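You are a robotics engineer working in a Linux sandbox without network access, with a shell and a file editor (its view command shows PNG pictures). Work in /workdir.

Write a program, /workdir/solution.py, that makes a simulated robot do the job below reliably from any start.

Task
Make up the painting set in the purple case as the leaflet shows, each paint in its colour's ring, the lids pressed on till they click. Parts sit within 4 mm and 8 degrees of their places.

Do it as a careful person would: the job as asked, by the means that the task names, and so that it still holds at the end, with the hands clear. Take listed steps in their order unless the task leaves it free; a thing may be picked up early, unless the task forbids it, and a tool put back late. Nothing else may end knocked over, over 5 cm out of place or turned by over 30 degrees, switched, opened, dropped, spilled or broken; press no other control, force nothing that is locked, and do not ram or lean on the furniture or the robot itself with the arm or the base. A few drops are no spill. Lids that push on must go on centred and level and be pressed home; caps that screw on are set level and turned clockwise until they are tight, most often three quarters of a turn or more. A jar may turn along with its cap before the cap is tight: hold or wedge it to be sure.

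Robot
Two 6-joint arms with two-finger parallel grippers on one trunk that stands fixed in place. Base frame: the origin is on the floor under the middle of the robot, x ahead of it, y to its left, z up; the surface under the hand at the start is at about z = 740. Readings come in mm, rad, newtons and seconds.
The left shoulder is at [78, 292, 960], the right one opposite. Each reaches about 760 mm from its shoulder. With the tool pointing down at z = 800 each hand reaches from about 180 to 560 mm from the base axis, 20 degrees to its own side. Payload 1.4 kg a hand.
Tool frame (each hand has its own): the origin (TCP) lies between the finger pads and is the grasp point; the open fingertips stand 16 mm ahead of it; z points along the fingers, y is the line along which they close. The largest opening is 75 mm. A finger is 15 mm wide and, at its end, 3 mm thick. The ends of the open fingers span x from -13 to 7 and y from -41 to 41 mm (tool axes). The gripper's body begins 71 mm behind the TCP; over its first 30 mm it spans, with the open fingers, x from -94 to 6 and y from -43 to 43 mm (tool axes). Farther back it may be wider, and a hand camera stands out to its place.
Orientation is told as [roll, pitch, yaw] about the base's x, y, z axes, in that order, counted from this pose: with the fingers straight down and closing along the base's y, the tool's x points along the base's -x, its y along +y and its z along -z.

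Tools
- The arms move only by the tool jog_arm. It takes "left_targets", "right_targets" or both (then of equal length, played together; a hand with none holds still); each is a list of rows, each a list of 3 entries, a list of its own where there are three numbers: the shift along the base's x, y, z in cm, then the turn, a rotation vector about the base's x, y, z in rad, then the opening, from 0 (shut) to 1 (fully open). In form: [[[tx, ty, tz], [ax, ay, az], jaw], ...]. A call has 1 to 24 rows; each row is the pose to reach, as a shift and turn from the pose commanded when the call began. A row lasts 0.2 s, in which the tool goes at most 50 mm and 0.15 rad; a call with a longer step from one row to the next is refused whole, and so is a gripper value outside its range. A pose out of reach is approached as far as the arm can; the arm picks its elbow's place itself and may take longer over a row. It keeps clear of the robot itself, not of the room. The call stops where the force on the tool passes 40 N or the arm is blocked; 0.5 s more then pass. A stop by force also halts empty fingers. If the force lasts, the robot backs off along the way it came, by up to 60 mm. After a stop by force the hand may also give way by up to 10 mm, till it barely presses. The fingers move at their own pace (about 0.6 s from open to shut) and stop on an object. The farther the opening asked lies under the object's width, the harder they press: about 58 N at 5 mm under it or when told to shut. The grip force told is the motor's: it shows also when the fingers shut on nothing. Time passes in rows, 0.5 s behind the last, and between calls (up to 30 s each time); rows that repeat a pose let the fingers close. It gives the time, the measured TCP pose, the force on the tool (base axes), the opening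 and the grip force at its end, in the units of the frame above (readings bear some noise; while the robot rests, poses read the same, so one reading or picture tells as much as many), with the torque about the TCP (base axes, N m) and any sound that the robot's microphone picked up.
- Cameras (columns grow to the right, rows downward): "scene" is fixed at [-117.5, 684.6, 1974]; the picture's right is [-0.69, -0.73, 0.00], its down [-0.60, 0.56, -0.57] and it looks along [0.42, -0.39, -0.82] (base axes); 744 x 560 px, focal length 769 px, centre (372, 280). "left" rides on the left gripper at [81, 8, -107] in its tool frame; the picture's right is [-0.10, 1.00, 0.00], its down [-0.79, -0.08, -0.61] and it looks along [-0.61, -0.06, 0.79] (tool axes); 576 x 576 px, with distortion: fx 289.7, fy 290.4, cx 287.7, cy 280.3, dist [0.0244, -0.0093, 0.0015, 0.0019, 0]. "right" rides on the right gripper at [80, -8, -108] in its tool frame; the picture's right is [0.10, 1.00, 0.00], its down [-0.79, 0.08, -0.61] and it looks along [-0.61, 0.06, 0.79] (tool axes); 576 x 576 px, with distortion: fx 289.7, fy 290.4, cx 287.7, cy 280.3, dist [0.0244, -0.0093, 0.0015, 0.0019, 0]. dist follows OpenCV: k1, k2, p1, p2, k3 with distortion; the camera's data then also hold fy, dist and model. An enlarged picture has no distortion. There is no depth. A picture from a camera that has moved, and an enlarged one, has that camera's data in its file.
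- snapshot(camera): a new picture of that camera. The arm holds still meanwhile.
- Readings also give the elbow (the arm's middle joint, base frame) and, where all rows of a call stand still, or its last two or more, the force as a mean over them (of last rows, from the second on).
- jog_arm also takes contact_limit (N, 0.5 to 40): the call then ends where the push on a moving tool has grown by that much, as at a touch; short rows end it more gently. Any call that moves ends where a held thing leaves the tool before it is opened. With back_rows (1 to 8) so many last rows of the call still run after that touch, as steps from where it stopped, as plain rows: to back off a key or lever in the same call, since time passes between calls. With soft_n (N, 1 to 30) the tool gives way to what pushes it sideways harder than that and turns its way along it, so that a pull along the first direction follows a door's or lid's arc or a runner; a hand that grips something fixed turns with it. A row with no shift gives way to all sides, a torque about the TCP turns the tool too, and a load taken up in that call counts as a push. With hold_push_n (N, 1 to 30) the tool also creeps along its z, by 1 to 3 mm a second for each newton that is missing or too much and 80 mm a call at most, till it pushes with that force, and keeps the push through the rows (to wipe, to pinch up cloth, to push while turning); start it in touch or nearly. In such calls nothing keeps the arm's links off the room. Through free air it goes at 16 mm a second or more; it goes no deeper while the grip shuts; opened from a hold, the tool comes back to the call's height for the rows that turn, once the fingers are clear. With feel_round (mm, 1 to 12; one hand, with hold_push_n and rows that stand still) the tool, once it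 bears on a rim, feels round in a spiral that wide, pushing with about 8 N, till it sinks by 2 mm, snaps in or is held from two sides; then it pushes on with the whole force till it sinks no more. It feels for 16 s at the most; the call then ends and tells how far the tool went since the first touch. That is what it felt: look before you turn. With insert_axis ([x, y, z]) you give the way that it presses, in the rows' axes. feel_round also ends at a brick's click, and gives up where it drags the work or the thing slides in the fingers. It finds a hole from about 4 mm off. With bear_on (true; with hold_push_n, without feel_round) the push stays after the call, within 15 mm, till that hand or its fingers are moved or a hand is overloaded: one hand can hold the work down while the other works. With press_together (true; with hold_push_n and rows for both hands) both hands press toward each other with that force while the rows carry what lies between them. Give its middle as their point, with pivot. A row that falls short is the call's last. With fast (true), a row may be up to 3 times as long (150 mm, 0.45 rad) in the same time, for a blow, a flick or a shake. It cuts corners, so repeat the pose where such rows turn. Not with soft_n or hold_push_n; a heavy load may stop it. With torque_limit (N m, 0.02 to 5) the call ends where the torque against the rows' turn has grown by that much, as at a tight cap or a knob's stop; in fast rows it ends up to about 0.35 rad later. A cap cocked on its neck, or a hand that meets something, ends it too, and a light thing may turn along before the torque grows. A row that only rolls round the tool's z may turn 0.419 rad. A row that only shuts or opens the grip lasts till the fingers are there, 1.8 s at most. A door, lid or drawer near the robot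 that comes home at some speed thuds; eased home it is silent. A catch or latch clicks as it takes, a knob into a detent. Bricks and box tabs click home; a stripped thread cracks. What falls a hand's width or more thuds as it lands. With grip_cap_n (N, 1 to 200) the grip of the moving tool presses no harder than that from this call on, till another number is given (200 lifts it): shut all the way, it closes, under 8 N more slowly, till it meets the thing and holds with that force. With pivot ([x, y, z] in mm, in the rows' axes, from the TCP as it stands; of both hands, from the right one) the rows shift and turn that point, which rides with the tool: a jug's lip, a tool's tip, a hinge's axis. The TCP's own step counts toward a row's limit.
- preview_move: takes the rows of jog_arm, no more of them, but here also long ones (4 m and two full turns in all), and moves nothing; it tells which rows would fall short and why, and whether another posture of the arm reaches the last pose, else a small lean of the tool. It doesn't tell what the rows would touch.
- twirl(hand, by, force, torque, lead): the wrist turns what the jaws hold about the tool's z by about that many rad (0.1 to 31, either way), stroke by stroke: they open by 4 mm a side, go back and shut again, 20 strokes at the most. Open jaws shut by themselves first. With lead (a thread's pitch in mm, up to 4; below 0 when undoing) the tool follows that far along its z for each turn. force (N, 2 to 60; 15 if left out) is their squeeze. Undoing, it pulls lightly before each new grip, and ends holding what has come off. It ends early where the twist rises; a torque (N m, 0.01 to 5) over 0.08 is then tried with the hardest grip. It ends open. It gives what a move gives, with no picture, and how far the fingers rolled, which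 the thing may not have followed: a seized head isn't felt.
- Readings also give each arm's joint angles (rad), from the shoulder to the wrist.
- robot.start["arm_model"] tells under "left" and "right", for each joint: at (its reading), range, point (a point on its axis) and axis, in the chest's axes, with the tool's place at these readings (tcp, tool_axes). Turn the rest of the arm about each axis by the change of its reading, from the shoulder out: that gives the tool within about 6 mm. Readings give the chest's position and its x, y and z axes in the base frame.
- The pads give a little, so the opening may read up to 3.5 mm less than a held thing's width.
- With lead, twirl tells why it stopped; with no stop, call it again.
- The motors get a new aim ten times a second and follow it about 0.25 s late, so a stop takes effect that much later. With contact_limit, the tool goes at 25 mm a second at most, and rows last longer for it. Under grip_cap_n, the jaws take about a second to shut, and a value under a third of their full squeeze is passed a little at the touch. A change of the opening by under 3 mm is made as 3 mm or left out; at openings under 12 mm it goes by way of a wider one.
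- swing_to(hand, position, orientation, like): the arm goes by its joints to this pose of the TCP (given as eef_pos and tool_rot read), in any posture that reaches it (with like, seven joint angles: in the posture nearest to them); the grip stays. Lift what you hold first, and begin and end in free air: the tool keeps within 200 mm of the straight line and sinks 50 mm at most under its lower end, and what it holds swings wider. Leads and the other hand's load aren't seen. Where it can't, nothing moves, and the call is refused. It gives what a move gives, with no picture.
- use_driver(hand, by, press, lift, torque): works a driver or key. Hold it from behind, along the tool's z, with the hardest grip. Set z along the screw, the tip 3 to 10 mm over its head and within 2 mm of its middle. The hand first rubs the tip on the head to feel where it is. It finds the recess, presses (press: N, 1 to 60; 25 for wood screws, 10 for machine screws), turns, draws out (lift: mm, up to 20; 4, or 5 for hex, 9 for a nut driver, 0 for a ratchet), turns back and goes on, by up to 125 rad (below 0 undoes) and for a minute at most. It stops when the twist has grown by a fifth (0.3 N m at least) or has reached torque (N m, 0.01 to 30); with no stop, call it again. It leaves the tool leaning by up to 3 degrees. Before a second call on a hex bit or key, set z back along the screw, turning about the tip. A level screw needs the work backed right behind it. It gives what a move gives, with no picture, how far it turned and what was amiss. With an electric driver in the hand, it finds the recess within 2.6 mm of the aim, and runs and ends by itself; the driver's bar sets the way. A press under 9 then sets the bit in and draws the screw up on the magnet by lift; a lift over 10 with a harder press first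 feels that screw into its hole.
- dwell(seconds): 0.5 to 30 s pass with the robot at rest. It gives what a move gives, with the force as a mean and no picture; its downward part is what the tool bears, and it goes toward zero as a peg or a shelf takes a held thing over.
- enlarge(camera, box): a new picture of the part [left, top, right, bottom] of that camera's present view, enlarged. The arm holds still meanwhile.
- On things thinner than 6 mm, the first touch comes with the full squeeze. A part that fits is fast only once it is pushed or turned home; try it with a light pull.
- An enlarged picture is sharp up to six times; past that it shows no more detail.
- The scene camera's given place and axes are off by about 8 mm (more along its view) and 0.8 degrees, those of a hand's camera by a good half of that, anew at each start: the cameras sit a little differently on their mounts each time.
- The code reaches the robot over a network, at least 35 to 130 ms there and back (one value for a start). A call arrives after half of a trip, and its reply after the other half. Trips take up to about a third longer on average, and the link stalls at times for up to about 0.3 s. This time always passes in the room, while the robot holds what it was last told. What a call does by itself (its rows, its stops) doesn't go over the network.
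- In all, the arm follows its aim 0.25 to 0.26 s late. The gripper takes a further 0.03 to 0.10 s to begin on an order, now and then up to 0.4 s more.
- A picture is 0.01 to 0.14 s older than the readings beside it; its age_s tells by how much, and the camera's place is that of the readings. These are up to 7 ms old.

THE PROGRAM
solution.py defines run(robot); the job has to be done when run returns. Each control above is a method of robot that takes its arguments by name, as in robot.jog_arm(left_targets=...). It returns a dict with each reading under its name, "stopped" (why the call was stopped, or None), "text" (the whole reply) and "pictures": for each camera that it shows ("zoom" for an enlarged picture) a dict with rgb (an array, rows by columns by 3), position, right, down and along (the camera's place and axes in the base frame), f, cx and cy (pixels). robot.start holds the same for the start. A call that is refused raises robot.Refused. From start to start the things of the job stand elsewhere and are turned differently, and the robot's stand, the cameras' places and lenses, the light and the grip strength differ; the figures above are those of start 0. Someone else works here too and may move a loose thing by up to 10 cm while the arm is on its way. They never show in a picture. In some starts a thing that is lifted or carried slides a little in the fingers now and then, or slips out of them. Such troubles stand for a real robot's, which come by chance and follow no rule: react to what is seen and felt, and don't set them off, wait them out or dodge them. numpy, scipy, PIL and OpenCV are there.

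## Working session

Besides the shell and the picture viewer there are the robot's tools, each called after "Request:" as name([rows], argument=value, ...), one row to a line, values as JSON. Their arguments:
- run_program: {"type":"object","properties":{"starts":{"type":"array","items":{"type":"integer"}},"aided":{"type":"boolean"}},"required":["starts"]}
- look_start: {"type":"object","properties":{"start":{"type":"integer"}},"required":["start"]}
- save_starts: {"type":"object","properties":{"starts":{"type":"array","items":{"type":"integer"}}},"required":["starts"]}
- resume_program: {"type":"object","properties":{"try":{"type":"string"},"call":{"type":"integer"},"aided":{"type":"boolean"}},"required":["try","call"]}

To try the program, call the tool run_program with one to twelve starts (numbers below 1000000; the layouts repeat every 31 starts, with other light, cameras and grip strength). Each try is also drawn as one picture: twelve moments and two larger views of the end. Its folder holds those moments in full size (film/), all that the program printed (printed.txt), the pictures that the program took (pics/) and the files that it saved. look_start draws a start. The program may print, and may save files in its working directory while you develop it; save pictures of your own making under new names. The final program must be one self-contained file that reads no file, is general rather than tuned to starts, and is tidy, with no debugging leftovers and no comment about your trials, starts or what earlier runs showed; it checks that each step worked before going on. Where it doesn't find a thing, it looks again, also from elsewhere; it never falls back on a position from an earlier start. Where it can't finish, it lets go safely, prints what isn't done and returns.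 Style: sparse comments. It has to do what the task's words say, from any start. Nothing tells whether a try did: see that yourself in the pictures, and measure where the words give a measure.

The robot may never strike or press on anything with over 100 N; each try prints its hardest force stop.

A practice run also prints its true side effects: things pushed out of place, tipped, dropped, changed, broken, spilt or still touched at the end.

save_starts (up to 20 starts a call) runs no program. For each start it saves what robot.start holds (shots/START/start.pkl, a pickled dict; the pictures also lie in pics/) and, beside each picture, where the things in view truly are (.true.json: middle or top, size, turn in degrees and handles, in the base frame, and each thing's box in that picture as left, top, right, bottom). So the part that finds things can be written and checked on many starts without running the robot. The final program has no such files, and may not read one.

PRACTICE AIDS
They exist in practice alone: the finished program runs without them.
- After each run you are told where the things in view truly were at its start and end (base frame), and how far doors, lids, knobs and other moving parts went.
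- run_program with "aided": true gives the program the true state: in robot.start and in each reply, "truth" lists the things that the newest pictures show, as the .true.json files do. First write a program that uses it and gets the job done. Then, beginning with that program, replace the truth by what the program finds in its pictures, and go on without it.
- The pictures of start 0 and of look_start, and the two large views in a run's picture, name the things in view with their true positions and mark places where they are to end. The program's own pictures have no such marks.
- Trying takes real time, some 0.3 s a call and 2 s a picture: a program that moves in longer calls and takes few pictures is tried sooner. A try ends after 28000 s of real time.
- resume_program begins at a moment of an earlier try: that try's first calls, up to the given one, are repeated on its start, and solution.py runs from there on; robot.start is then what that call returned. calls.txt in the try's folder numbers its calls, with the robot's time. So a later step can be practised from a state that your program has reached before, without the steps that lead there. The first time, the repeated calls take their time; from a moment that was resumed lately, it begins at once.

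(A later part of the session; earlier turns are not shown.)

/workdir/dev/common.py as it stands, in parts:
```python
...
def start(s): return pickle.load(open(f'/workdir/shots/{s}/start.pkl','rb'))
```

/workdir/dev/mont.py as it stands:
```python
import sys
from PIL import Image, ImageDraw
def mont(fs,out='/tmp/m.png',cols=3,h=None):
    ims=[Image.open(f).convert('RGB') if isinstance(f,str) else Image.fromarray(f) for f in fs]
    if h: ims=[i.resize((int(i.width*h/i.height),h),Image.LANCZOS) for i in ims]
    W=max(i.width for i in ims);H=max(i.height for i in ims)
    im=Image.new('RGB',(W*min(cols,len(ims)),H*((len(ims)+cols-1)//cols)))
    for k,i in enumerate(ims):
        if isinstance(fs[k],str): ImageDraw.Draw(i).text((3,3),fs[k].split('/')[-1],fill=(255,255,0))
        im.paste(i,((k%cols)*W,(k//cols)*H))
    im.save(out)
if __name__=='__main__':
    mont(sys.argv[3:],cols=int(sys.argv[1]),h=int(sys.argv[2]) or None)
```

View /tmp/m.png

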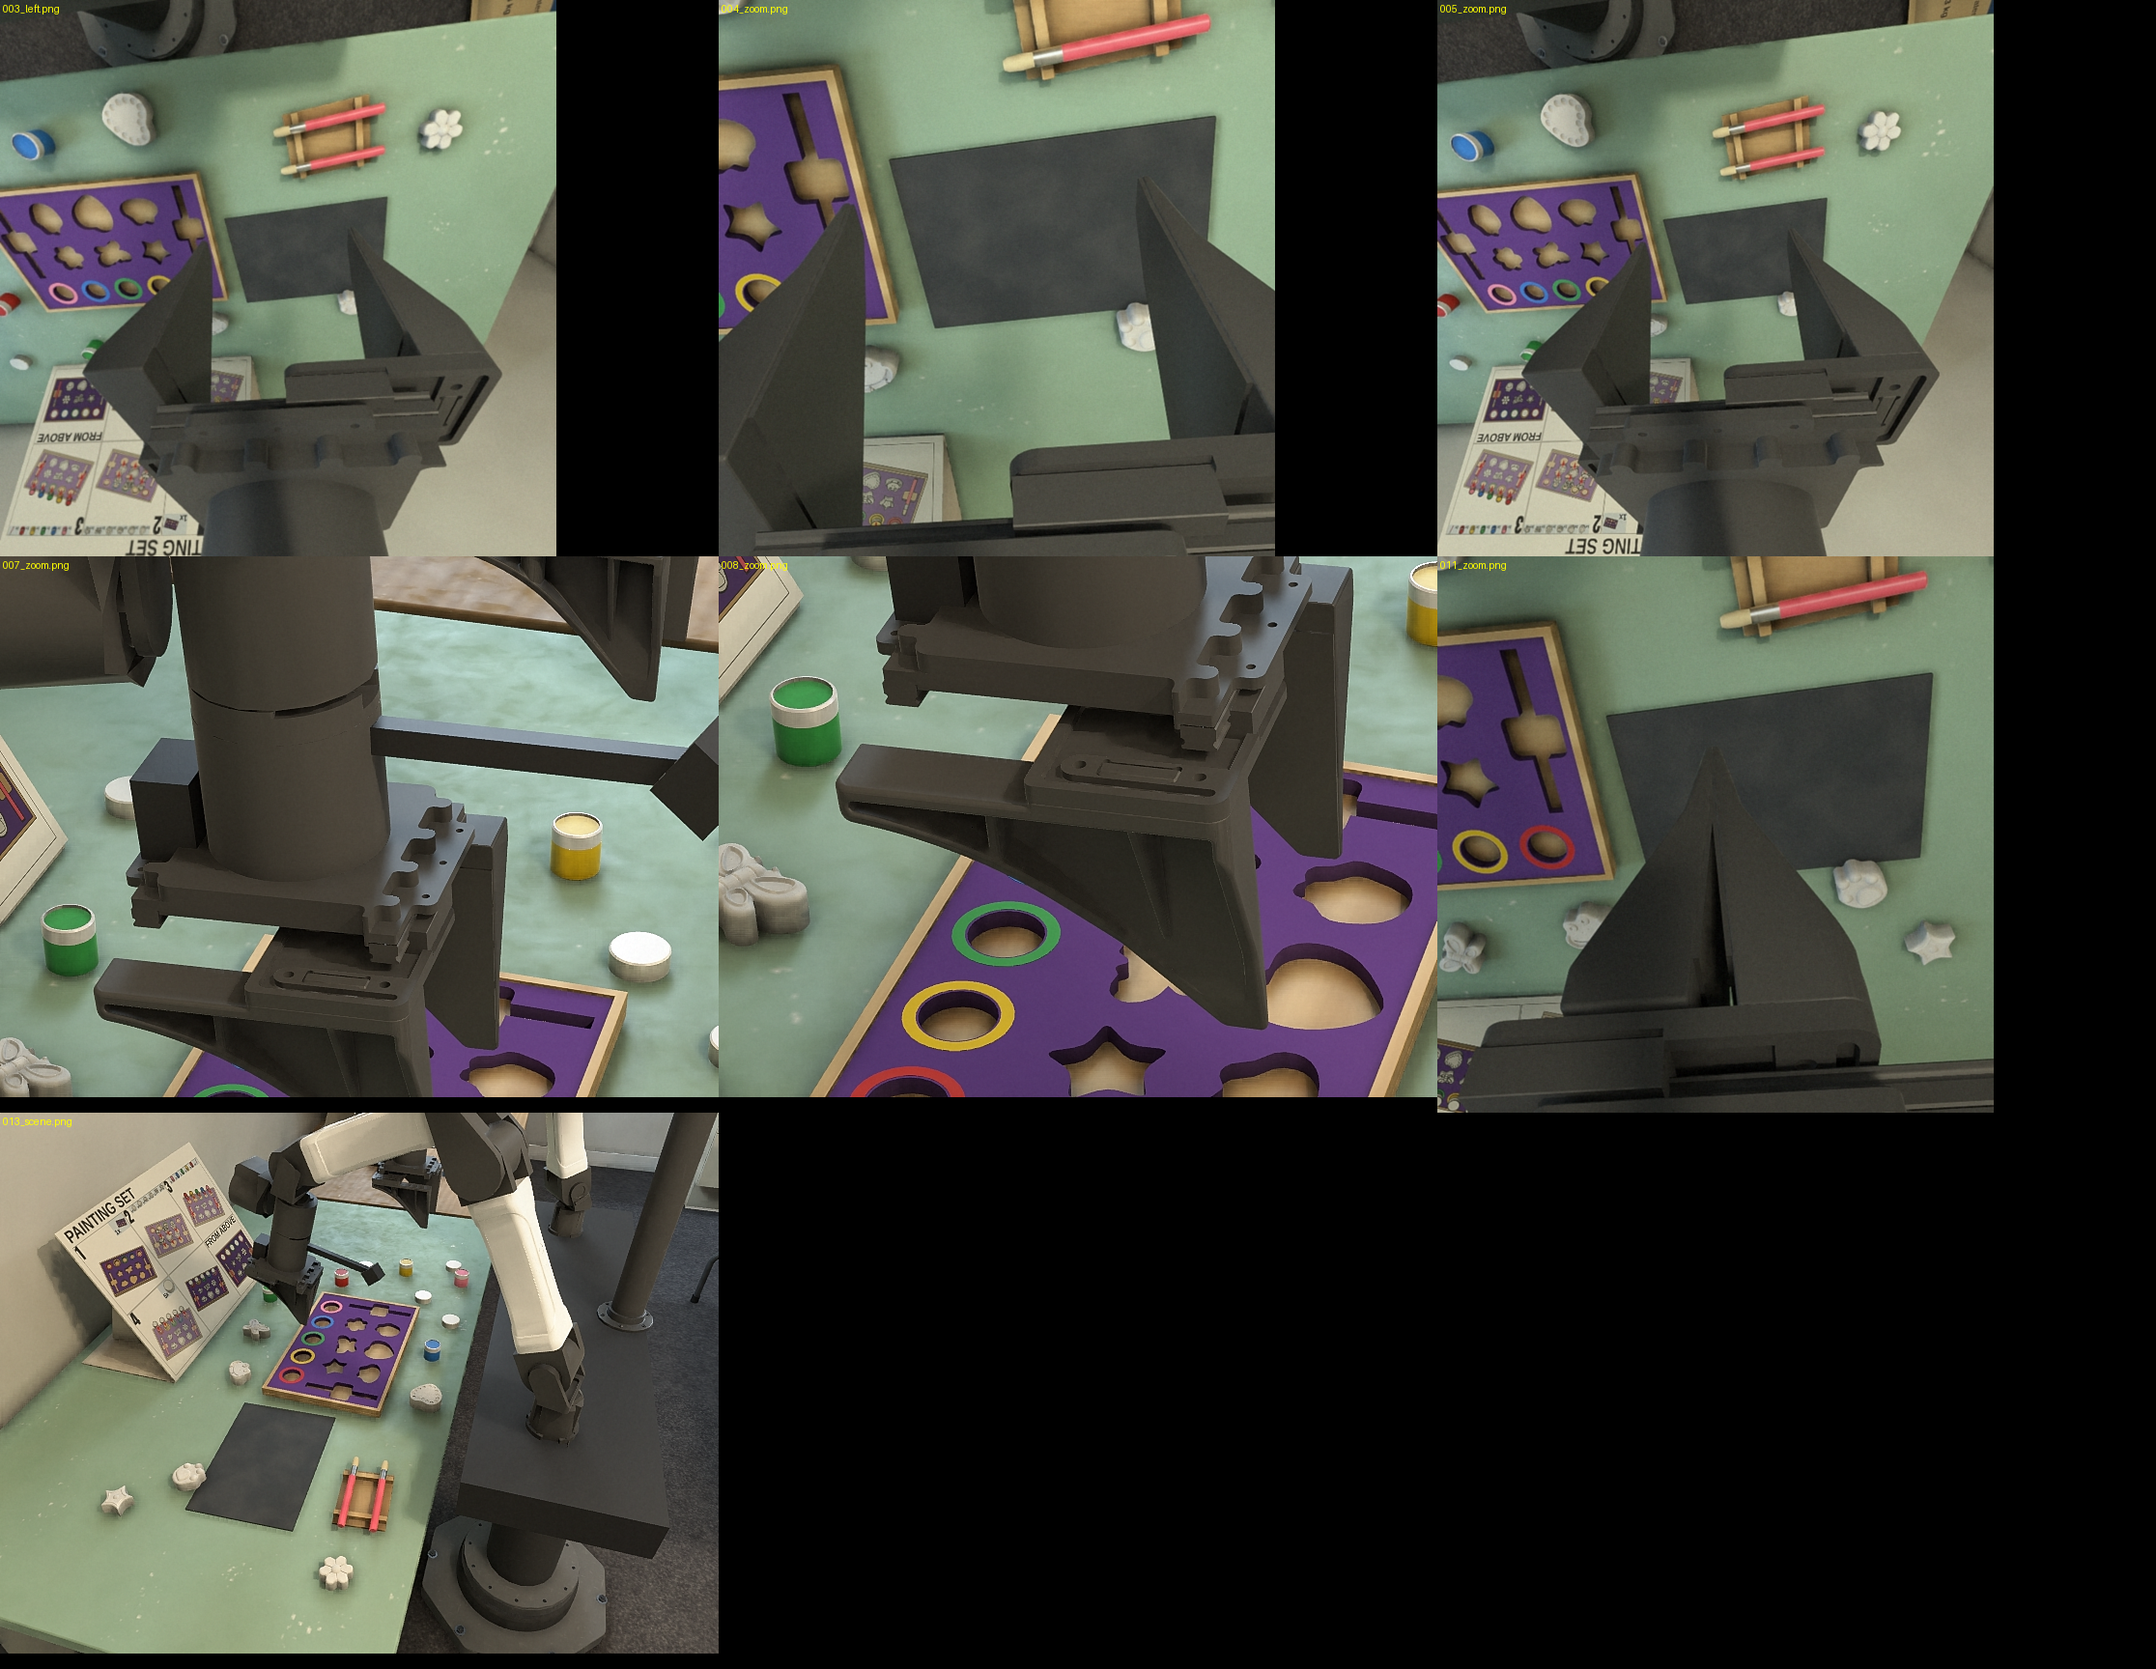

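```bash
cd /workdir; cat > dev/kin.py <<'E'
import numpy as np
from scipy.spatial.transform import Rotation as Rot
DOWN=np.diag([-1.,1.,-1.])
SIDE={'left':1.,'right':-1.}
def rx(a): c,s=np.cos(a),np.sin(a); return np.array([[1,0,0],[0,c,-s],[0,s,c]])
def ry(a): c,s=np.cos(a),np.sin(a); return np.array([[c,0,s],[0,1,0],[-s,0,c]])
def rz(a): c,s=np.cos(a),np.sin(a); return np.array([[c,-s,0],[s,c,0],[0,0,1]])
def from_rpy(r): return Rot.from_euler('xyz',r).as_matrix()@DOWN
def to_rpy(R): return Rot.from_matrix(R@DOWN).as_euler('xyz')
def expm(v): return Rot.from_rotvec(v).as_matrix()
def logm(R): return Rot.from_matrix(R).as_rotvec()
def frames(hand,q):
    s=SIDE[hand]
    R1=rz(-s*q[0]); p1=np.array([60,300*s,960.])
    p2=p1+R1@[20,0,0]; R2=R1@ry(q[1])
    p3=p2+R2@[0,0,264]; R3=R2@ry(q[2])
    p4=p3+R3@[-60,0,245]; R4=R3@ry(q[3])
    p5=p4+R4@[0,0,74]; R5=R4@rx(-s*(q[4]-np.pi/2))
    R6=R5@rz(-s*q[5]); p6=p5+R6@[44,0,166.3]
    return [p1,p2,p3,p4,p5,p6],[R1,R2,R3,R4,R5,R6]
def fk(hand,q):
    P,R=frames(hand,q); return P[-1],R[-1]
LO=np.array([-2.58,-1.53,0.25,-1.53,0.04,-2.05]);HI=np.array([3.0,2.05,3.05,1.53,3.1,2.05])
def ik(hand,p,R):
    s=SIDE[hand]
    w=p-R@[44,0,166.3]-[60,300*s,960]
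    a=np.arctan2(w[1],w[0]); R1=rz(a); w=R1.T@w; M=R1.T@R
    pitch=np.arctan2(M[0,2],M[2,2])%(2*np.pi); side=-np.arcsin(M[1,2])
    N=(ry(pitch)@rx(side)).T@M; roll=np.arctan2(N[1,0],N[0,0])
    u,v=w[0]-20-74*np.sin(pitch),w[2]-74*np.cos(pitch)
    d=np.hypot(u,v); L1,L2=264.,np.hypot(60,245)
    c=(d*d-L1*L1-L2*L2)/(2*L1*L2)
    if abs(c)>1: return None
    e=np.arccos(c)
    q2=np.arctan2(u,v)-np.arctan2(L2*np.sin(e),L1+L2*c); q3=e+np.arctan2(60,245)
    q=np.array([-s*a,q2,q3,pitch-q2-q3,np.pi/2-s*side,-s*roll])
    return q if (q>=LO).all() and (q<=HI).all() else None
def q6(r,hand): return np.delete(np.array(r[hand+'_joint angles']),2)
def q7(q): return list(np.insert(q,2,0.))
E
cat > dev/drv.py <<'E'
import numpy as np, pickle
from kin import *
class Drv:
    def __init__(s,robot):
        s.robot=robot; s.r=robot.start; s.log=[]
        s.cmd={h:s.read(h) for h in SIDE}; s.jaw={h:1.0 for h in SIDE}
    def read(s,h): return np.array(s.r[h+'_eef_pos']),from_rpy(s.r[h+'_tool_rot'])
    def swing(s,h,p,R):
        q=ik(h,np.array(p,float),R)
        kw={} if q is None else dict(like=q7(q))
        s.r=s.robot.swing_to(hand=h,position=[float(v) for v in p],orientation=[float(v) for v in to_rpy(R)],**kw); s.cmd[h]=(np.array(p,float),R)
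        return s.r
    def move(s,h,p,R=None,jaw=None,step=40,astep=.14,hold=0,**kw):
        p0,R0=s.cmd[h]; p=np.array(p,float); R=R0 if R is None else R
        if jaw is not None: s.jaw[h]=jaw
        w=logm(R@R0.T); n=int(max(1,np.ceil(np.linalg.norm(p-p0)/step),np.ceil(np.linalg.norm(w)/astep)))
        rows=[[((p-p0)*k/n/10).tolist(),(w*k/n).tolist(),s.jaw[h]] for k in range(1,n+1)]
        rows+=rows[-1:]*hold
        s.r=s.robot.jog_arm(**{h+'_targets':rows},**kw); s.cmd[h]=(p,R)
        return s.r
    def show(s,h,tag=''):
        p,R=s.read(h); c,C=s.cmd[h]
        print(tag,'t',s.r['clock'],'pos',p,'err',np.round(p-c,1),np.round(np.degrees(logm(R@C.T)),2),'F',s.r[h+'_force'],'open',s.r[h+'_opening'],s.r[h+'_gripper_force'],s.r['stopped'])
    def pic(s,cam,box=None,tag=''):
        if box is None: p=s.robot.snapshot(camera=cam)['pictures'][cam]
        else: p=s.robot.enlarge(camera=cam,box=[float(b) for b in box])['pictures']['zoom']
        s.log.append(dict(cam=cam,pic=p,tag=tag,r={k:v for k,v in s.r.items() if k not in('pictures','text')}))
        return p
    def zoom_at(s,cam,P,size,tag=''):
        if cam=='scene': c=s.robot.start['pictures']['scene']; C=np.array([c['right'],c['down'],c['along']]); o=c['position']
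        else:
            c=s.robot.start['pictures'][cam]; p0=np.array(s.robot.start[cam+'_eef_pos']);R0=from_rpy(s.robot.start[cam+'_tool_rot'])
            p,R=s.read(cam); D=R@R0.T
            C=np.array([c['right'],c['down'],c['along']])@D.T; o=p+D@(c['position']-p0)
        v=C@(np.array(P)-o); u=c['f']*v[:2]/v[2]+[c['cx'],c['cy']]; h=c['f']*size/2/v[2]
        H,W=c['rgb'].shape[:2]; hw=h*W/H
        u=np.clip(u,[hw,h],[W-hw,H-h])
        return s.pic(cam,[u[0]-hw,u[1]-h,u[0]+hw,u[1]+h],tag)
    def save(s): pickle.dump(s.log,open('log.pkl','wb'))
E
cat > solution.py <<'E'
import sys; sys.path.insert(0,'/workdir/dev')
from drv import *
def run(robot):
    d=Drv(robot); h='left'
    p,R=fk(h,q6(d.r,h)); print(p,to_rpy(R),d.r['left_eef_pos'],d.r['left_tool_rot'],ik(h,p,R),q6(d.r,h))
    p,R=fk('right',q6(d.r,'right')); print(p,to_rpy(R),d.r['right_eef_pos'],d.r['right_tool_rot'],ik('right',p,R),q6(d.r,'right'))
    d.swing(h,[450,330,850],DOWN); d.show(h)
    d.zoom_at('scene',[450,330,930],300)
    d.swing(h,[450,330,850],rz(np.pi/2)@DOWN); d.show(h)
    d.zoom_at('scene',[450,330,930],300)
    d.move(h,[450,330,850],jaw=0,hold=3); d.show(h)
    d.zoom_at('scene',[450,330,930],300)
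    R=ry(-np.radians(58))@DOWN
    d.swing(h,[700,330,860],R); d.show(h)
    d.move(h,[700,330,820],R); d.show(h)
    d.zoom_at('scene',[620,330,820],300)
    for z in range(810,740,-10):
        d.move(h,[700,330,z],R,contact_limit=8); d.show(h)
        if d.r['stopped']: break
    print(d.r['text'])
    d.zoom_at('scene',[620,330,780],300)
    d.pic('left')
    d.move(h,[700,330,z+40],R); d.show(h)
    d.save()
E
```

```text
(no output)
```

Request:
run_program(starts=[6], aided=true)

```text
start 6: the program ran to its end; ended at 12 s after 16 calls; force stops 0; side effects: none; picture: runs/005_start6/film.png
truly, at the start (base frame, mm): painting set case middle [419.0, 75.0, 749.0], turned -90.0 degrees; chunky plaster star middle [629.0, 511.0, 749.0], turned -34.0 degrees; chunky plaster butterfly middle [607.0, 71.0, 749.0], turned 142.0 degrees; chunky plaster daisy middle [295.0, 531.0, 749.0], turned -39.0 degrees; chunky plaster frog middle [581.0, 198.0, 749.0], turned 118.0 degrees; chunky plaster heart middle [251.0, 171.0, 749.0], turned 8.0 degrees; chunky plaster paw middle [551.0, 441.0, 751.0], turned 137.0 degrees; red paint pot middle [502.0, -152.0, 755.0], turned -141.0 degrees; yellow paint pot middle [378.0, -234.0, 755.0], turned -24.0 degrees; green paint pot middle [627.0, -52.0, 755.0], turned -46.0 degrees; blue paint pot middle [264.0, 47.0, 755.0], turned -75.0 degrees; pink paint pot middle [252.0, -224.0, 755.0], turned -60.0 degrees; chunky paint brush middle [272.0, 400.0, 757.0], turned -174.0 degrees; chunky paint brush middle [316.0, 405.0, 757.0], turned -174.0 degrees; paint pot lid middle [249.0, -68.0, 746.0], turned 59.0 degrees; paint pot lid middle [660.0, -230.0, 746.0], turned -151.0 degrees
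truly, at the end (base frame, mm): painting set case middle [419.0, 75.0, 749.0], turned -90.0 degrees; chunky plaster star middle [629.0, 511.0, 749.0], turned -34.0 degrees; chunky plaster butterfly middle [607.0, 71.0, 749.0], turned 142.0 degrees; chunky plaster daisy middle [295.0, 531.0, 749.0], turned -39.0 degrees; chunky plaster frog middle [581.0, 198.0, 749.0], turned 118.0 degrees; chunky plaster heart middle [251.0, 171.0, 749.0], turned 8.0 degrees; chunky plaster paw middle [551.0, 441.0, 751.0], turned 137.0 degrees; red paint pot middle [502.0, -152.0, 755.0], turned -141.0 degrees; yellow paint pot middle [378.0, -234.0, 755.0], turned -24.0 degrees; green paint pot middle [627.0, -52.0, 755.0], turned -46.0 degrees; blue paint pot middle [264.0, 47.0, 755.0], turned -75.0 degrees; pink paint pot middle [252.0, -224.0, 755.0], turned -60.0 degrees; chunky paint brush middle [272.0, 400.0, 757.0], turned -174.0 degrees; chunky paint brush middle [316.0, 405.0, 757.0], turned -174.0 degrees; paint pot lid middle [249.0, -68.0, 746.0], turned 59.0 degrees; paint pot lid middle [469.0, -226.0, 746.0], turned 77.0 degrees
272] [303.8, 137.7, 1000.8] [-0.008, -0.002, -0.002] [0.51  0.222 1.496 1.419 1.564 0.508] [0.51  0.222 1.496 1.419 1.564 0.508]
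[ 317.90475292 -100.77348807  957.94714893] [-0.00787152  0.0024842   0.00300689] [317.9, -100.3, 958.3] [-0.007, 0.002, 0.003] [0.586 0.353 1.496 1.299 1.576 0.583] [0.586 0.353 1.496 1.299 1.576 0.583]
 t 1.1 pos [449.6 332.2 848.9] err [-0.4  2.2 -1.1] [ 0.12 -0.29  0.4 ] F [-2.5, 0.0, 2.0] open 75.0 0.0 None
 t 2.5 pos [450.1 329.  848.2] err [ 0.1 -1.  -1.8] [ 0.06  0.4  -0.56] F [3.2, -0.8, -0.4] open 75.0 0.0 None
 t 4.5 pos [449.4 329.3 848.2] err [-0.6 -0.7 -1.8] [-0.17  0.52 -0.22] F [1.8, 1.2, -0.2] open 0.0 37.1 None
 t 5.9 pos [697.9 332.2 862.7] err [-2.1  2.2  2.7] [-0.3  -0.04  0.6 ] F [-4.5, 1.2, 0.6] open 0.0 36.7 None
 t 6.7 pos [698.9 330.8 823.8] err [-1.1  0.8  3.8] [-0.06  0.02  0.3 ] F [0.7, 0.3, 0.7] open 0.0 37.0 None
 t 7.7 pos [700.  330.3 816.1] err [0.  0.3 6.1] [-0.06 -0.27  0.3 ] F [3.7, 1.3, 0.9] open 0.0 36.9 None
 t 8.7 pos [699.  330.3 804.5] err [-1.   0.3  4.5] [-0.06 -0.1   0.3 ] F [0.5, 0.8, 1.1] open 0.0 37.3 None
 t 9.7 pos [699.  330.5 796.7] err [-1.   0.5  6.7] [-0.06 -0.21  0.3 ] F [-0.1, 0.8, 0.9] open 0.0 36.7 None
 t 10.7 pos [698.1 330.5 789.7] err [-1.9  0.5  9.7] [-0.12  0.07  0.21] F [-0.1, 0.2, 0.1] open 0.0 37.6 stopped in row 1 (left hand): the force on the tool changed by as much as was asked; the commanded pose now lies on the row's line, as far along as the tool got
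clock: 10.7
left_eef_pos: [698.1, 330.5, 789.7]
left_tool_rot: [-0.004, -1.011, 0.007]
left_force: [-0.1, 0.2, 0.1]
left_ft_torque: [-0.02, 0.0, 0.02]
left_opening: 0.0
left_gripper_force: 37.6
left_joint angles: [-0.058, 1.042, 0.0, 1.349, -0.258, 1.525, -0.026]
left_elbow: [307.0, 314.1, 1093.1]
right_eef_pos: [318.0, -100.4, 958.3]
right_tool_rot: [-0.007, 0.002, 0.003]
right_force: [0.3, -0.3, 0.5]
right_ft_torque: [0.0, 0.02, -0.01]
right_opening: 75.0
right_gripper_force: 0.0
right_joint angles: [0.586, 0.353, 0.0, 1.496, 1.299, 1.576, 0.583]
right_elbow: [151.9, -237.8, 1207.9]
left joints allow a turn about the tool's z of: [1.92, -2.094]
chest position: [0.1, 0.1, 960.1]
chest axes: [[1.0, 0.0, 0.0], [0.0, 1.0, 0.0], [0.0, 0.0, 1.0]]
stopped in row 1 (left hand): the force on the tool changed by as much as was asked; the commanded pose now lies on the row's line, as far along as the tool got
 t 11.7 pos [698.1 332.4 835. ] err [-1.9  2.4 15. ] [-0.06 -0.5   0.42] F [3.1, 0.2, -1.3] open 0.0 36.3 None
```

```bash
cd /workdir; python3 dev/mont.py 3 0 $(ls runs/005_start6/pics/*.png | grep -v 000_)
```

```text
(no output)
```

View /tmp/m.png

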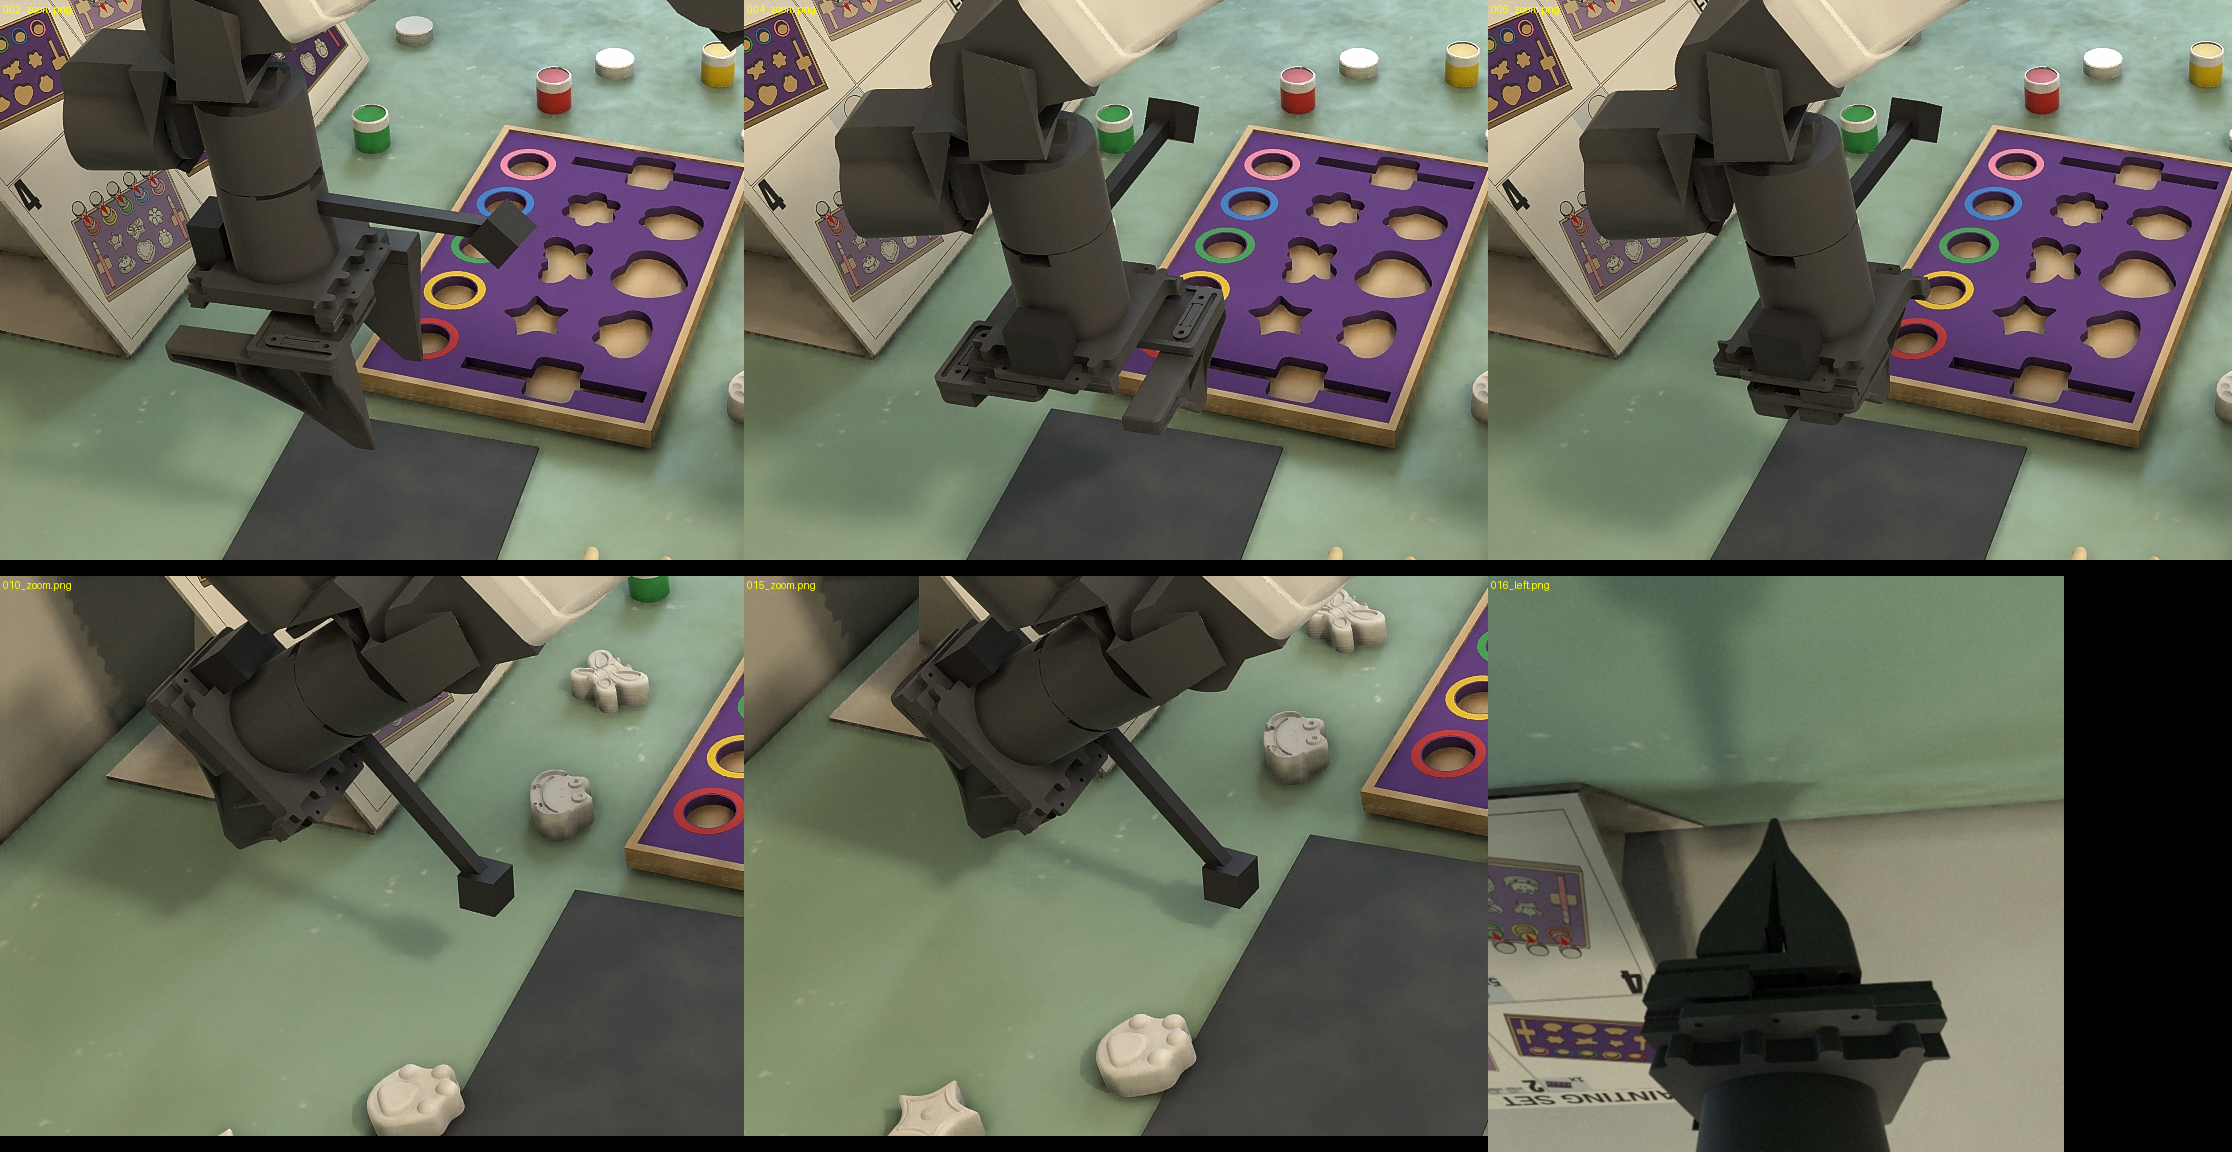

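```bash
cd /workdir; cat > solution.py <<'E'
import sys; sys.path.insert(0,'/workdir/dev')
from drv import *
def run(robot):
    d=Drv(robot); h='left'
    R=ry(-np.radians(58))@DOWN
    d.swing(h,[690,330,860],R); d.show(h)
    d.move(h,[690,330,800],R,jaw=0.5); d.show(h)
    for z in range(795,735,-5):
        d.move(h,[690,330,z],R,hold=2); d.show(h,str(z)+str(d.r['left_mean force']))
        if d.r['stopped'] or d.r['left_force'][2]>20: break
    d.zoom_at('scene',[620,330,780],300)
    d.pic('left')
    d.move(h,[690,330,z+60],R,hold=2); d.show(h)
    d.move(h,[550,330,z+60],DOWN@ry(0.4),hold=2); d.show(h)
    d.move(h,[450,330,790],DOWN,hold=2); d.show(h)
    for z in range(775,735,-4):
        d.move(h,[450,330,z],DOWN,hold=2); d.show(h,str(z)+str(d.r['left_mean force']))
        if d.r['stopped'] or d.r['left_force'][2]>20: break
    d.move(h,[450,330,790],DOWN,hold=2); d.show(h)
    for k in range(6):
        d.move(h,[450+k,330+k,790],DOWN,hold=2); d.show(h)
    for k in range(6):
        d.move(h,[455-k,335-k,790],DOWN,hold=2); d.show(h)
    d.move(h,[450,330,790],DOWN,hold=20); d.show(h)
    d.save()
E
```

```text
(no output)
```

Request:
run_program(starts=[6], aided=true)

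```text
start 6: the program ran to its end; ended at 53 s after 43 calls; force stops 0; side effects: none; picture: runs/006_start6/film.png
truly, at the start (base frame, mm): painting set case middle [419.0, 75.0, 749.0], turned -90.0 degrees; chunky plaster star middle [629.0, 511.0, 749.0], turned -34.0 degrees; chunky plaster butterfly middle [607.0, 71.0, 749.0], turned 142.0 degrees; chunky plaster daisy middle [295.0, 531.0, 749.0], turned -39.0 degrees; chunky plaster frog middle [581.0, 198.0, 749.0], turned 118.0 degrees; chunky plaster heart middle [251.0, 171.0, 749.0], turned 8.0 degrees; chunky plaster paw middle [551.0, 441.0, 751.0], turned 137.0 degrees; red paint pot middle [502.0, -152.0, 755.0], turned -141.0 degrees; yellow paint pot middle [378.0, -234.0, 755.0], turned -24.0 degrees; green paint pot middle [627.0, -52.0, 755.0], turned -46.0 degrees; blue paint pot middle [264.0, 47.0, 755.0], turned -75.0 degrees; pink paint pot middle [252.0, -224.0, 755.0], turned -60.0 degrees; chunky paint brush middle [272.0, 400.0, 757.0], turned -174.0 degrees; chunky paint brush middle [316.0, 405.0, 757.0], turned -174.0 degrees; paint pot lid middle [249.0, -68.0, 746.0], turned 59.0 degrees; paint pot lid middle [660.0, -230.0, 746.0], turned -151.0 degrees
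truly, at the end (base frame, mm): painting set case middle [419.0, 75.0, 749.0], turned -90.0 degrees; chunky plaster star middle [629.0, 511.0, 749.0], turned -34.0 degrees; chunky plaster butterfly middle [607.0, 71.0, 749.0], turned 142.0 degrees; chunky plaster daisy middle [295.0, 531.0, 749.0], turned -39.0 degrees; chunky plaster frog middle [581.0, 198.0, 749.0], turned 118.0 degrees; chunky plaster heart middle [251.0, 171.0, 749.0], turned 8.0 degrees; chunky plaster paw middle [554.0, 441.0, 751.0], turned 138.0 degrees; red paint pot middle [502.0, -152.0, 755.0], turned -141.0 degrees; yellow paint pot middle [378.0, -234.0, 755.0], turned -24.0 degrees; green paint pot middle [627.0, -52.0, 755.0], turned -46.0 degrees; blue paint pot middle [264.0, 47.0, 755.0], turned -75.0 degrees; pink paint pot middle [252.0, -224.0, 755.0], turned -60.0 degrees; chunky paint brush middle [272.0, 400.0, 757.0], turned -174.0 degrees; chunky paint brush middle [316.0, 405.0, 757.0], turned -174.0 degrees; paint pot lid middle [249.0, -68.0, 746.0], turned 59.0 degrees; paint pot lid middle [660.0, -230.0, 746.0], turned -151.0 degrees
 open 38.1 0.1 None
759[-3.66, 0.05, 7.02] t 27.2 pos [520.1 330.1 769. ] err [70.1  0.1 10. ] [  0.15 -40.68   0.15] F [-3.7, -0.8, 5.8] open 38.1 0.0 None
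755[-4.53, -1.05, 10.38] t 28.4 pos [520.5 330.4 768.5] err [70.5  0.4 13.5] [  0.21 -40.79   0.17] F [-5.2, -0.1, 9.8] open 37.8 0.1 None
751[-7.85, -0.85, 12.98] t 29.6 pos [520.7 330.4 768. ] err [70.7  0.4 17. ] [  0.26 -40.91   0.19] F [-6.6, -0.2, 11.4] open 37.8 0.1 None
747[-8.95, -1.12, 15.54] t 30.7 pos [521.  330.4 767.4] err [71.   0.4 20.4] [  0.26 -40.91   0.19] F [-8.6, -0.5, 14.3] open 37.8 0.1 None
743[-11.25, -1.31, 18.15] t 31.9 pos [521.4 330.9 766.9] err [71.4  0.9 23.9] [  0.32 -41.08   0.21] F [-11.0, -1.3, 17.9] open 37.8 0.1 None
739[-12.46, -1.7, 20.69] t 33.1 pos [521.9 330.5 766.5] err [71.9  0.5 27.5] [  0.38 -41.2    0.14] F [-10.7, -1.9, 19.3] open 37.8 0.1 None
 t 34.4 pos [515.1 328.8 783.8] err [65.1 -1.2 -6.2] [  0.15 -39.36   0.15] F [0.7, 0.0, -1.0] open 38.1 0.0 None
 t 35.6 pos [515.2 328.8 783.9] err [65.2 -1.2 -6.1] [  0.26 -39.36   0.19] F [0.7, 0.1, -0.1] open 38.1 0.0 None
 t 36.8 pos [517.5 330.3 785.6] err [66.5 -0.7 -4.4] [  0.19 -39.82   0.26] F [0.3, 0.0, -1.3] open 38.1 0.0 None
 t 38.0 pos [519.1 330.6 786.8] err [67.1 -1.4 -3.2] [  0.17 -39.88   0.2 ] F [0.1, -0.6, -1.5] open 38.1 0.0 None
 t 39.1 pos [521.3 331.6 788.8] err [68.3 -1.4 -1.2] [  0.17 -40.22   0.2 ] F [-0.2, 0.6, -0.3] open 38.1 0.1 None
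 t 40.3 pos [521.5 332.3 789. ] err [67.5 -1.7 -1. ] [  0.06 -40.28   0.16] F [-0.3, -0.8, 0.0] open 38.1 0.2 None
 t 41.5 pos [522.7 333.5 789.8] err [67.7 -1.5 -0.2] [  0.08 -40.39   0.22] F [-1.1, -0.6, -0.1] open 38.1 0.0 None
 t 42.6 pos [522.7 333.5 789.9] err [67.7 -1.5 -0.1] [  0.08 -40.39   0.22] F [-0.7, -0.6, 0.1] open 38.1 0.1 None
 t 43.8 pos [522.8 333.2 789.9] err [68.8 -0.8 -0.1] [  0.08 -40.39   0.22] F [0.7, -0.2, -1.0] open 38.1 0.1 None
 t 45.0 pos [523.  332.3 790. ] err [70.  -0.7  0. ] [ 4.000e-02 -4.039e+01  1.100e-01] F [-0.4, -0.6, -0.6] open 38.1 0.0 None
 t 46.2 pos [522.7 332.  789.7] err [70.7  0.  -0.3] [ 4.000e-02 -4.039e+01  1.100e-01] F [1.5, -0.8, -1.4] open 38.1 0.1 None
 t 47.3 pos [520.  330.8 787.8] err [69.  -0.2 -2.2] [  0.04 -39.99   0.11] F [1.2, 0.3, -0.3] open 38.1 0.1 None
 t 48.5 pos [519.8 330.7 788.3] err [69.8  0.7 -1.7] [ 4.000e-02 -4.011e+01  1.100e-01] F [2.0, 0.9, -1.3] open 38.1 0.1 None
 t 53.3 pos [519.8 330.6 788.3] err [69.8  0.6 -1.7] [  0.   -40.11   0.  ] F [1.9, 0.0, 0.0] open 38.1 0.0 None
```

```bash
cd /workdir; cat runs/006_start6/printed.txt;  python3 dev/mont.py 3 0 $(ls runs/006_start6/pics/*.png | grep -v 000_)
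```

```text
 t 1.3 pos [688.5 335.3 862.7] err [-1.5  5.3  2.7] [-0.12  0.02  0.38] F [-0.2, 0.1, 1.7] open 75.0 0.0 None
 t 2.3 pos [691.9 330.8 803.6] err [1.9 0.8 3.6] [-0.09 -0.38  0.08] F [-3.1, -1.3, 1.3] open 38.1 0.0 None
795[-0.41, 0.01, 1.25] t 3.5 pos [692.3 330.  800. ] err [2.3 0.  5. ] [-0.09 -0.61 -0.03] F [0.8, 1.3, 0.7] open 38.1 0.0 None
790[-1.46, 0.65, 1.69] t 4.6 pos [691.2 329.4 795. ] err [ 1.2 -0.6  5. ] [-0.09 -0.5  -0.03] F [-1.3, 1.2, 0.8] open 38.1 0.0 None
785[-0.09, -0.04, 1.66] t 5.8 pos [690.7 329.7 788.9] err [ 0.7 -0.3  3.9] [-0.09 -0.5  -0.03] F [0.3, 0.2, 0.6] open 38.1 0.1 None
780[-2.1, -0.23, 1.48] t 7.0 pos [690.3 329.8 785.2] err [ 0.3 -0.2  5.2] [-0.09 -0.5  -0.03] F [-1.0, 0.7, 1.0] open 38.1 0.1 None
775[-2.04, -0.03, 1.69] t 8.1 pos [689.1 330.2 777.5] err [-0.9  0.2  2.5] [-0.09 -0.21  0.08] F [0.4, -0.2, 1.4] open 38.1 0.1 None
770[0.06, -0.16, 0.89] t 9.3 pos [688.9 330.5 773.3] err [-1.1  0.5  3.3] [-0.09 -0.33  0.08] F [-1.1, -0.8, 1.3] open 38.1 0.0 None
765[-3.11, -0.19, 1.72] t 10.5 pos [689.6 330.4 771.6] err [-0.4  0.4  6.6] [-0.12 -0.61 -0.08] F [-1.0, -0.3, 1.2] open 38.1 0.0 None
760[-5.27, -0.28, 3.92] t 11.7 pos [691.2 330.5 770.5] err [ 1.2  0.5 10.5] [-0.06 -1.01  0.02] F [-5.3, 0.0, 3.0] open 38.1 0.0 None
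755[-9.63, -0.48, 6.22] t 12.8 pos [692.4 330.2 770. ] err [ 2.4  0.2 15. ] [ 0.   -1.01  0.  ] F [-7.8, -0.2, 5.8] open 38.1 0.0 None
750[-10.16, -0.95, 7.98] t 14.0 pos [693.3 330.4 769.6] err [ 3.3  0.4 19.6] [ 0.   -1.01  0.  ] F [-8.0, 0.8, 6.9] open 38.1 0.1 None
745[-10.98, -0.64, 10.15] t 15.2 pos [693.7 331.5 768.9] err [ 3.7  1.5 23.9] [ 0.06 -1.01  0.21] F [-9.4, -0.6, 9.1] open 38.1 0.1 None
740[-12.7, -0.73, 12.34] t 16.3 pos [694.1 331.5 768.3] err [ 4.1  1.5 28.3] [ 0.06 -1.13  0.21] F [-11.1, -1.4, 11.2] open 37.8 0.1 None
 t 17.9 pos [690.8 330.6 792.1] err [ 0.8  0.6 -7.9] [-0.06  0.53  0.13] F [1.4, 0.5, -0.5] open 38.1 0.0 None
 t 19.6 pos [623.9 329.7 810. ] err [73.9 -0.3 10. ] [-1.000e-02 -4.234e+01  2.800e-01] F [-9.5, -0.3, 0.6] open 38.1 0.0 None
 t 21.4 pos [516.2 330.3 778.4] err [ 66.2   0.3 -11.6] [-2.000e-02 -3.799e+01  2.400e-01] F [6.5, 0.2, -2.6] open 38.1 0.1 None
775[1.3, -0.27, 1.5] t 22.6 pos [523.1 330.8 781. ] err [73.1  0.8  6. ] [  0.13 -40.91   0.1 ] F [2.3, 0.0, 0.5] open 38.1 0.0 None
771[-0.37, -0.42, 1.72] t 23.7 pos [520.  330.7 774.5] err [70.   0.7  3.5] [  0.17 -40.51   0.21] F [0.0, -0.2, 0.9] open 38.1 0.1 None
767[0.0, -0.31, 1.98] t 24.9 pos [520.2 330.5 770.3] err [70.2  0.5  3.3] [  0.15 -40.68   0.15] F [0.6, 0.3, 1.2] open 38.1 0.1 None
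763[-1.61, -0.02, 4.84] t 26.1 pos [520.2 330.2 769.8] err [70.2  0.2  6.8] [  0.15 -40.68   0.15] F [-1.7, -0.5, 3.0] open 38.1 0.1 None
759[-3.66, 0.05, 7.02] t 27.2 pos [520.1 330.1 769. ] err [70.1  0.1 10. ] [  0.15 -40.68   0.15] F [-3.7, -0.8, 5.8] open 38.1 0.0 None
755[-4.53, -1.05, 10.38] t 28.4 pos [520.5 330.4 768.5] err [70.5  0.4 13.5] [  0.21 -40.79   0.17] F [-5.2, -0.1, 9.8] open 37.8 0.1 None
751[-7.85, -0.85, 12.98] t 29.6 pos [520.7 330.4 768. ] err [70.7  0.4 17. ] [  0.26 -40.91   0.19] F [-6.6, -0.2, 11.4] open 37.8 0.1 None
747[-8.95, -1.12, 15.54] t 30.7 pos [521.  330.4 767.4] err [71.   0.4 20.4] [  0.26 -40.91   0.19] F [-8.6, -0.5, 14.3] open 37.8 0.1 None
743[-11.25, -1.31, 18.15] t 31.9 pos [521.4 330.9 766.9] err [71.4  0.9 23.9] [  0.32 -41.08   0.21] F [-11.0, -1.3, 17.9] open 37.8 0.1 None
739[-12.46, -1.7, 20.69] t 33.1 pos [521.9 330.5 766.5] err [71.9  0.5 27.5] [  0.38 -41.2    0.14] F [-10.7, -1.9, 19.3] open 37.8 0.1 None
 t 34.4 pos [515.1 328.8 783.8] err [65.1 -1.2 -6.2] [  0.15 -39.36   0.15] F [0.7, 0.0, -1.0] open 38.1 0.0 None
 t 35.6 pos [515.2 328.8 783.9] err [65.2 -1.2 -6.1] [  0.26 -39.36   0.19] F [0.7, 0.1, -0.1] open 38.1 0.0 None
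 t 36.8 pos [517.5 330.3 785.6] err [66.5 -0.7 -4.4] [  0.19 -39.82   0.26] F [0.3, 0.0, -1.3] open 38.1 0.0 None
 t 38.0 pos [519.1 330.6 786.8] err [67.1 -1.4 -3.2] [  0.17 -39.88   0.2 ] F [0.1, -0.6, -1.5] open 38.1 0.0 None
 t 39.1 pos [521.3 331.6 788.8] err [68.3 -1.4 -1.2] [  0.17 -40.22   0.2 ] F [-0.2, 0.6, -0.3] open 38.1 0.1 None
 t 40.3 pos [521.5 332.3 789. ] err [67.5 -1.7 -1. ] [  0.06 -40.28   0.16] F [-0.3, -0.8, 0.0] open 38.1 0.2 None
 t 41.5 pos [522.7 333.5 789.8] err [67.7 -1.5 -0.2] [  0.08 -40.39   0.22] F [-1.1, -0.6, -0.1] open 38.1 0.0 None
 t 42.6 pos [522.7 333.5 789.9] err [67.7 -1.5 -0.1] [  0.08 -40.39   0.22] F [-0.7, -0.6, 0.1] open 38.1 0.1 None
 t 43.8 pos [522.8 333.2 789.9] err [68.8 -0.8 -0.1] [  0.08 -40.39   0.22] F [0.7, -0.2, -1.0] open 38.1 0.1 None
 t 45.0 pos [523.  332.3 790. ] err [70.  -0.7  0. ] [ 4.000e-02 -4.039e+01  1.100e-01] F [-0.4, -0.6, -0.6] open 38.1 0.0 None
 t 46.2 pos [522.7 332.  789.7] err [70.7  0.  -0.3] [ 4.000e-02 -4.039e+01  1.100e-01] F [1.5, -0.8, -1.4] open 38.1 0.1 None
 t 47.3 pos [520.  330.8 787.8] err [69.  -0.2 -2.2] [  0.04 -39.99   0.11] F [1.2, 0.3, -0.3] open 38.1 0.1 None
 t 48.5 pos [519.8 330.7 788.3] err [69.8  0.7 -1.7] [ 4.000e-02 -4.011e+01  1.100e-01] F [2.0, 0.9, -1.3] open 38.1 0.1 None
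 t 53.3 pos [519.8 330.6 788.3] err [69.8  0.6 -1.7] [  0.   -40.11   0.  ] F [1.9, 0.0, 0.0] open 38.1 0.0 None
```

View /tmp/m.png

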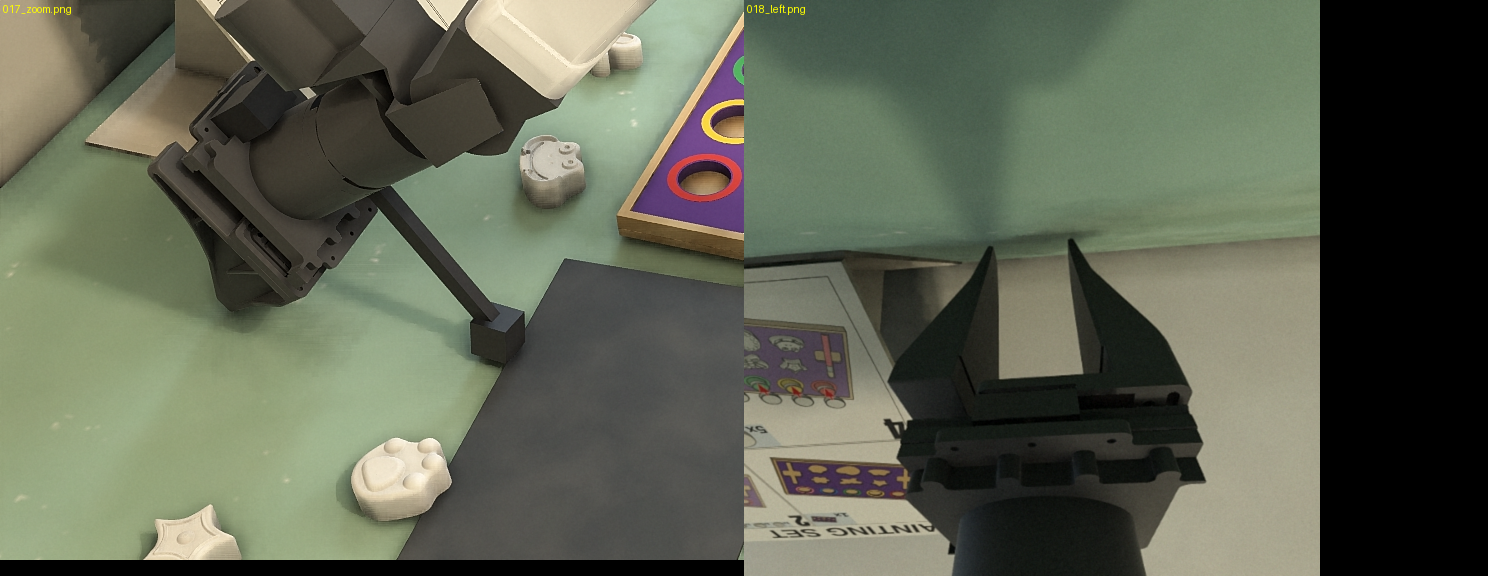

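```bash
cd /workdir; cat > solution.py <<'E'
import sys; sys.path.insert(0,'/workdir/dev')
from drv import *
def run(robot):
    d=Drv(robot)
    T=robot.start['truth']
    for h,s in SIDE.items():
        q=np.array([-1.75,-0.5,2.0,1.5,np.pi/2,0]); p,R=fk(h,q); print(p)
        d.swing(h,p,R); d.show(h)
    d.pic('scene',tag='all')
    case=[t for t in T if 'case' in t['name']][0]
    c=np.array(case['centre']);Y=rz(np.radians(case['yaw']))
    d.zoom_at('scene',c,400,'case')
    for u in (-105,0,105):
        for v in (-52,52):
            d.zoom_at('scene',c+Y@[u,v,9],160,'tile')
    for t in T:
        if 'case' not in t['name']: d.zoom_at('scene',t['centre'],170 if 'brush' in t['name'] else 130,t['name'])
    d.log.append(T)
    d.save()
E
```

```text
(no output)
```

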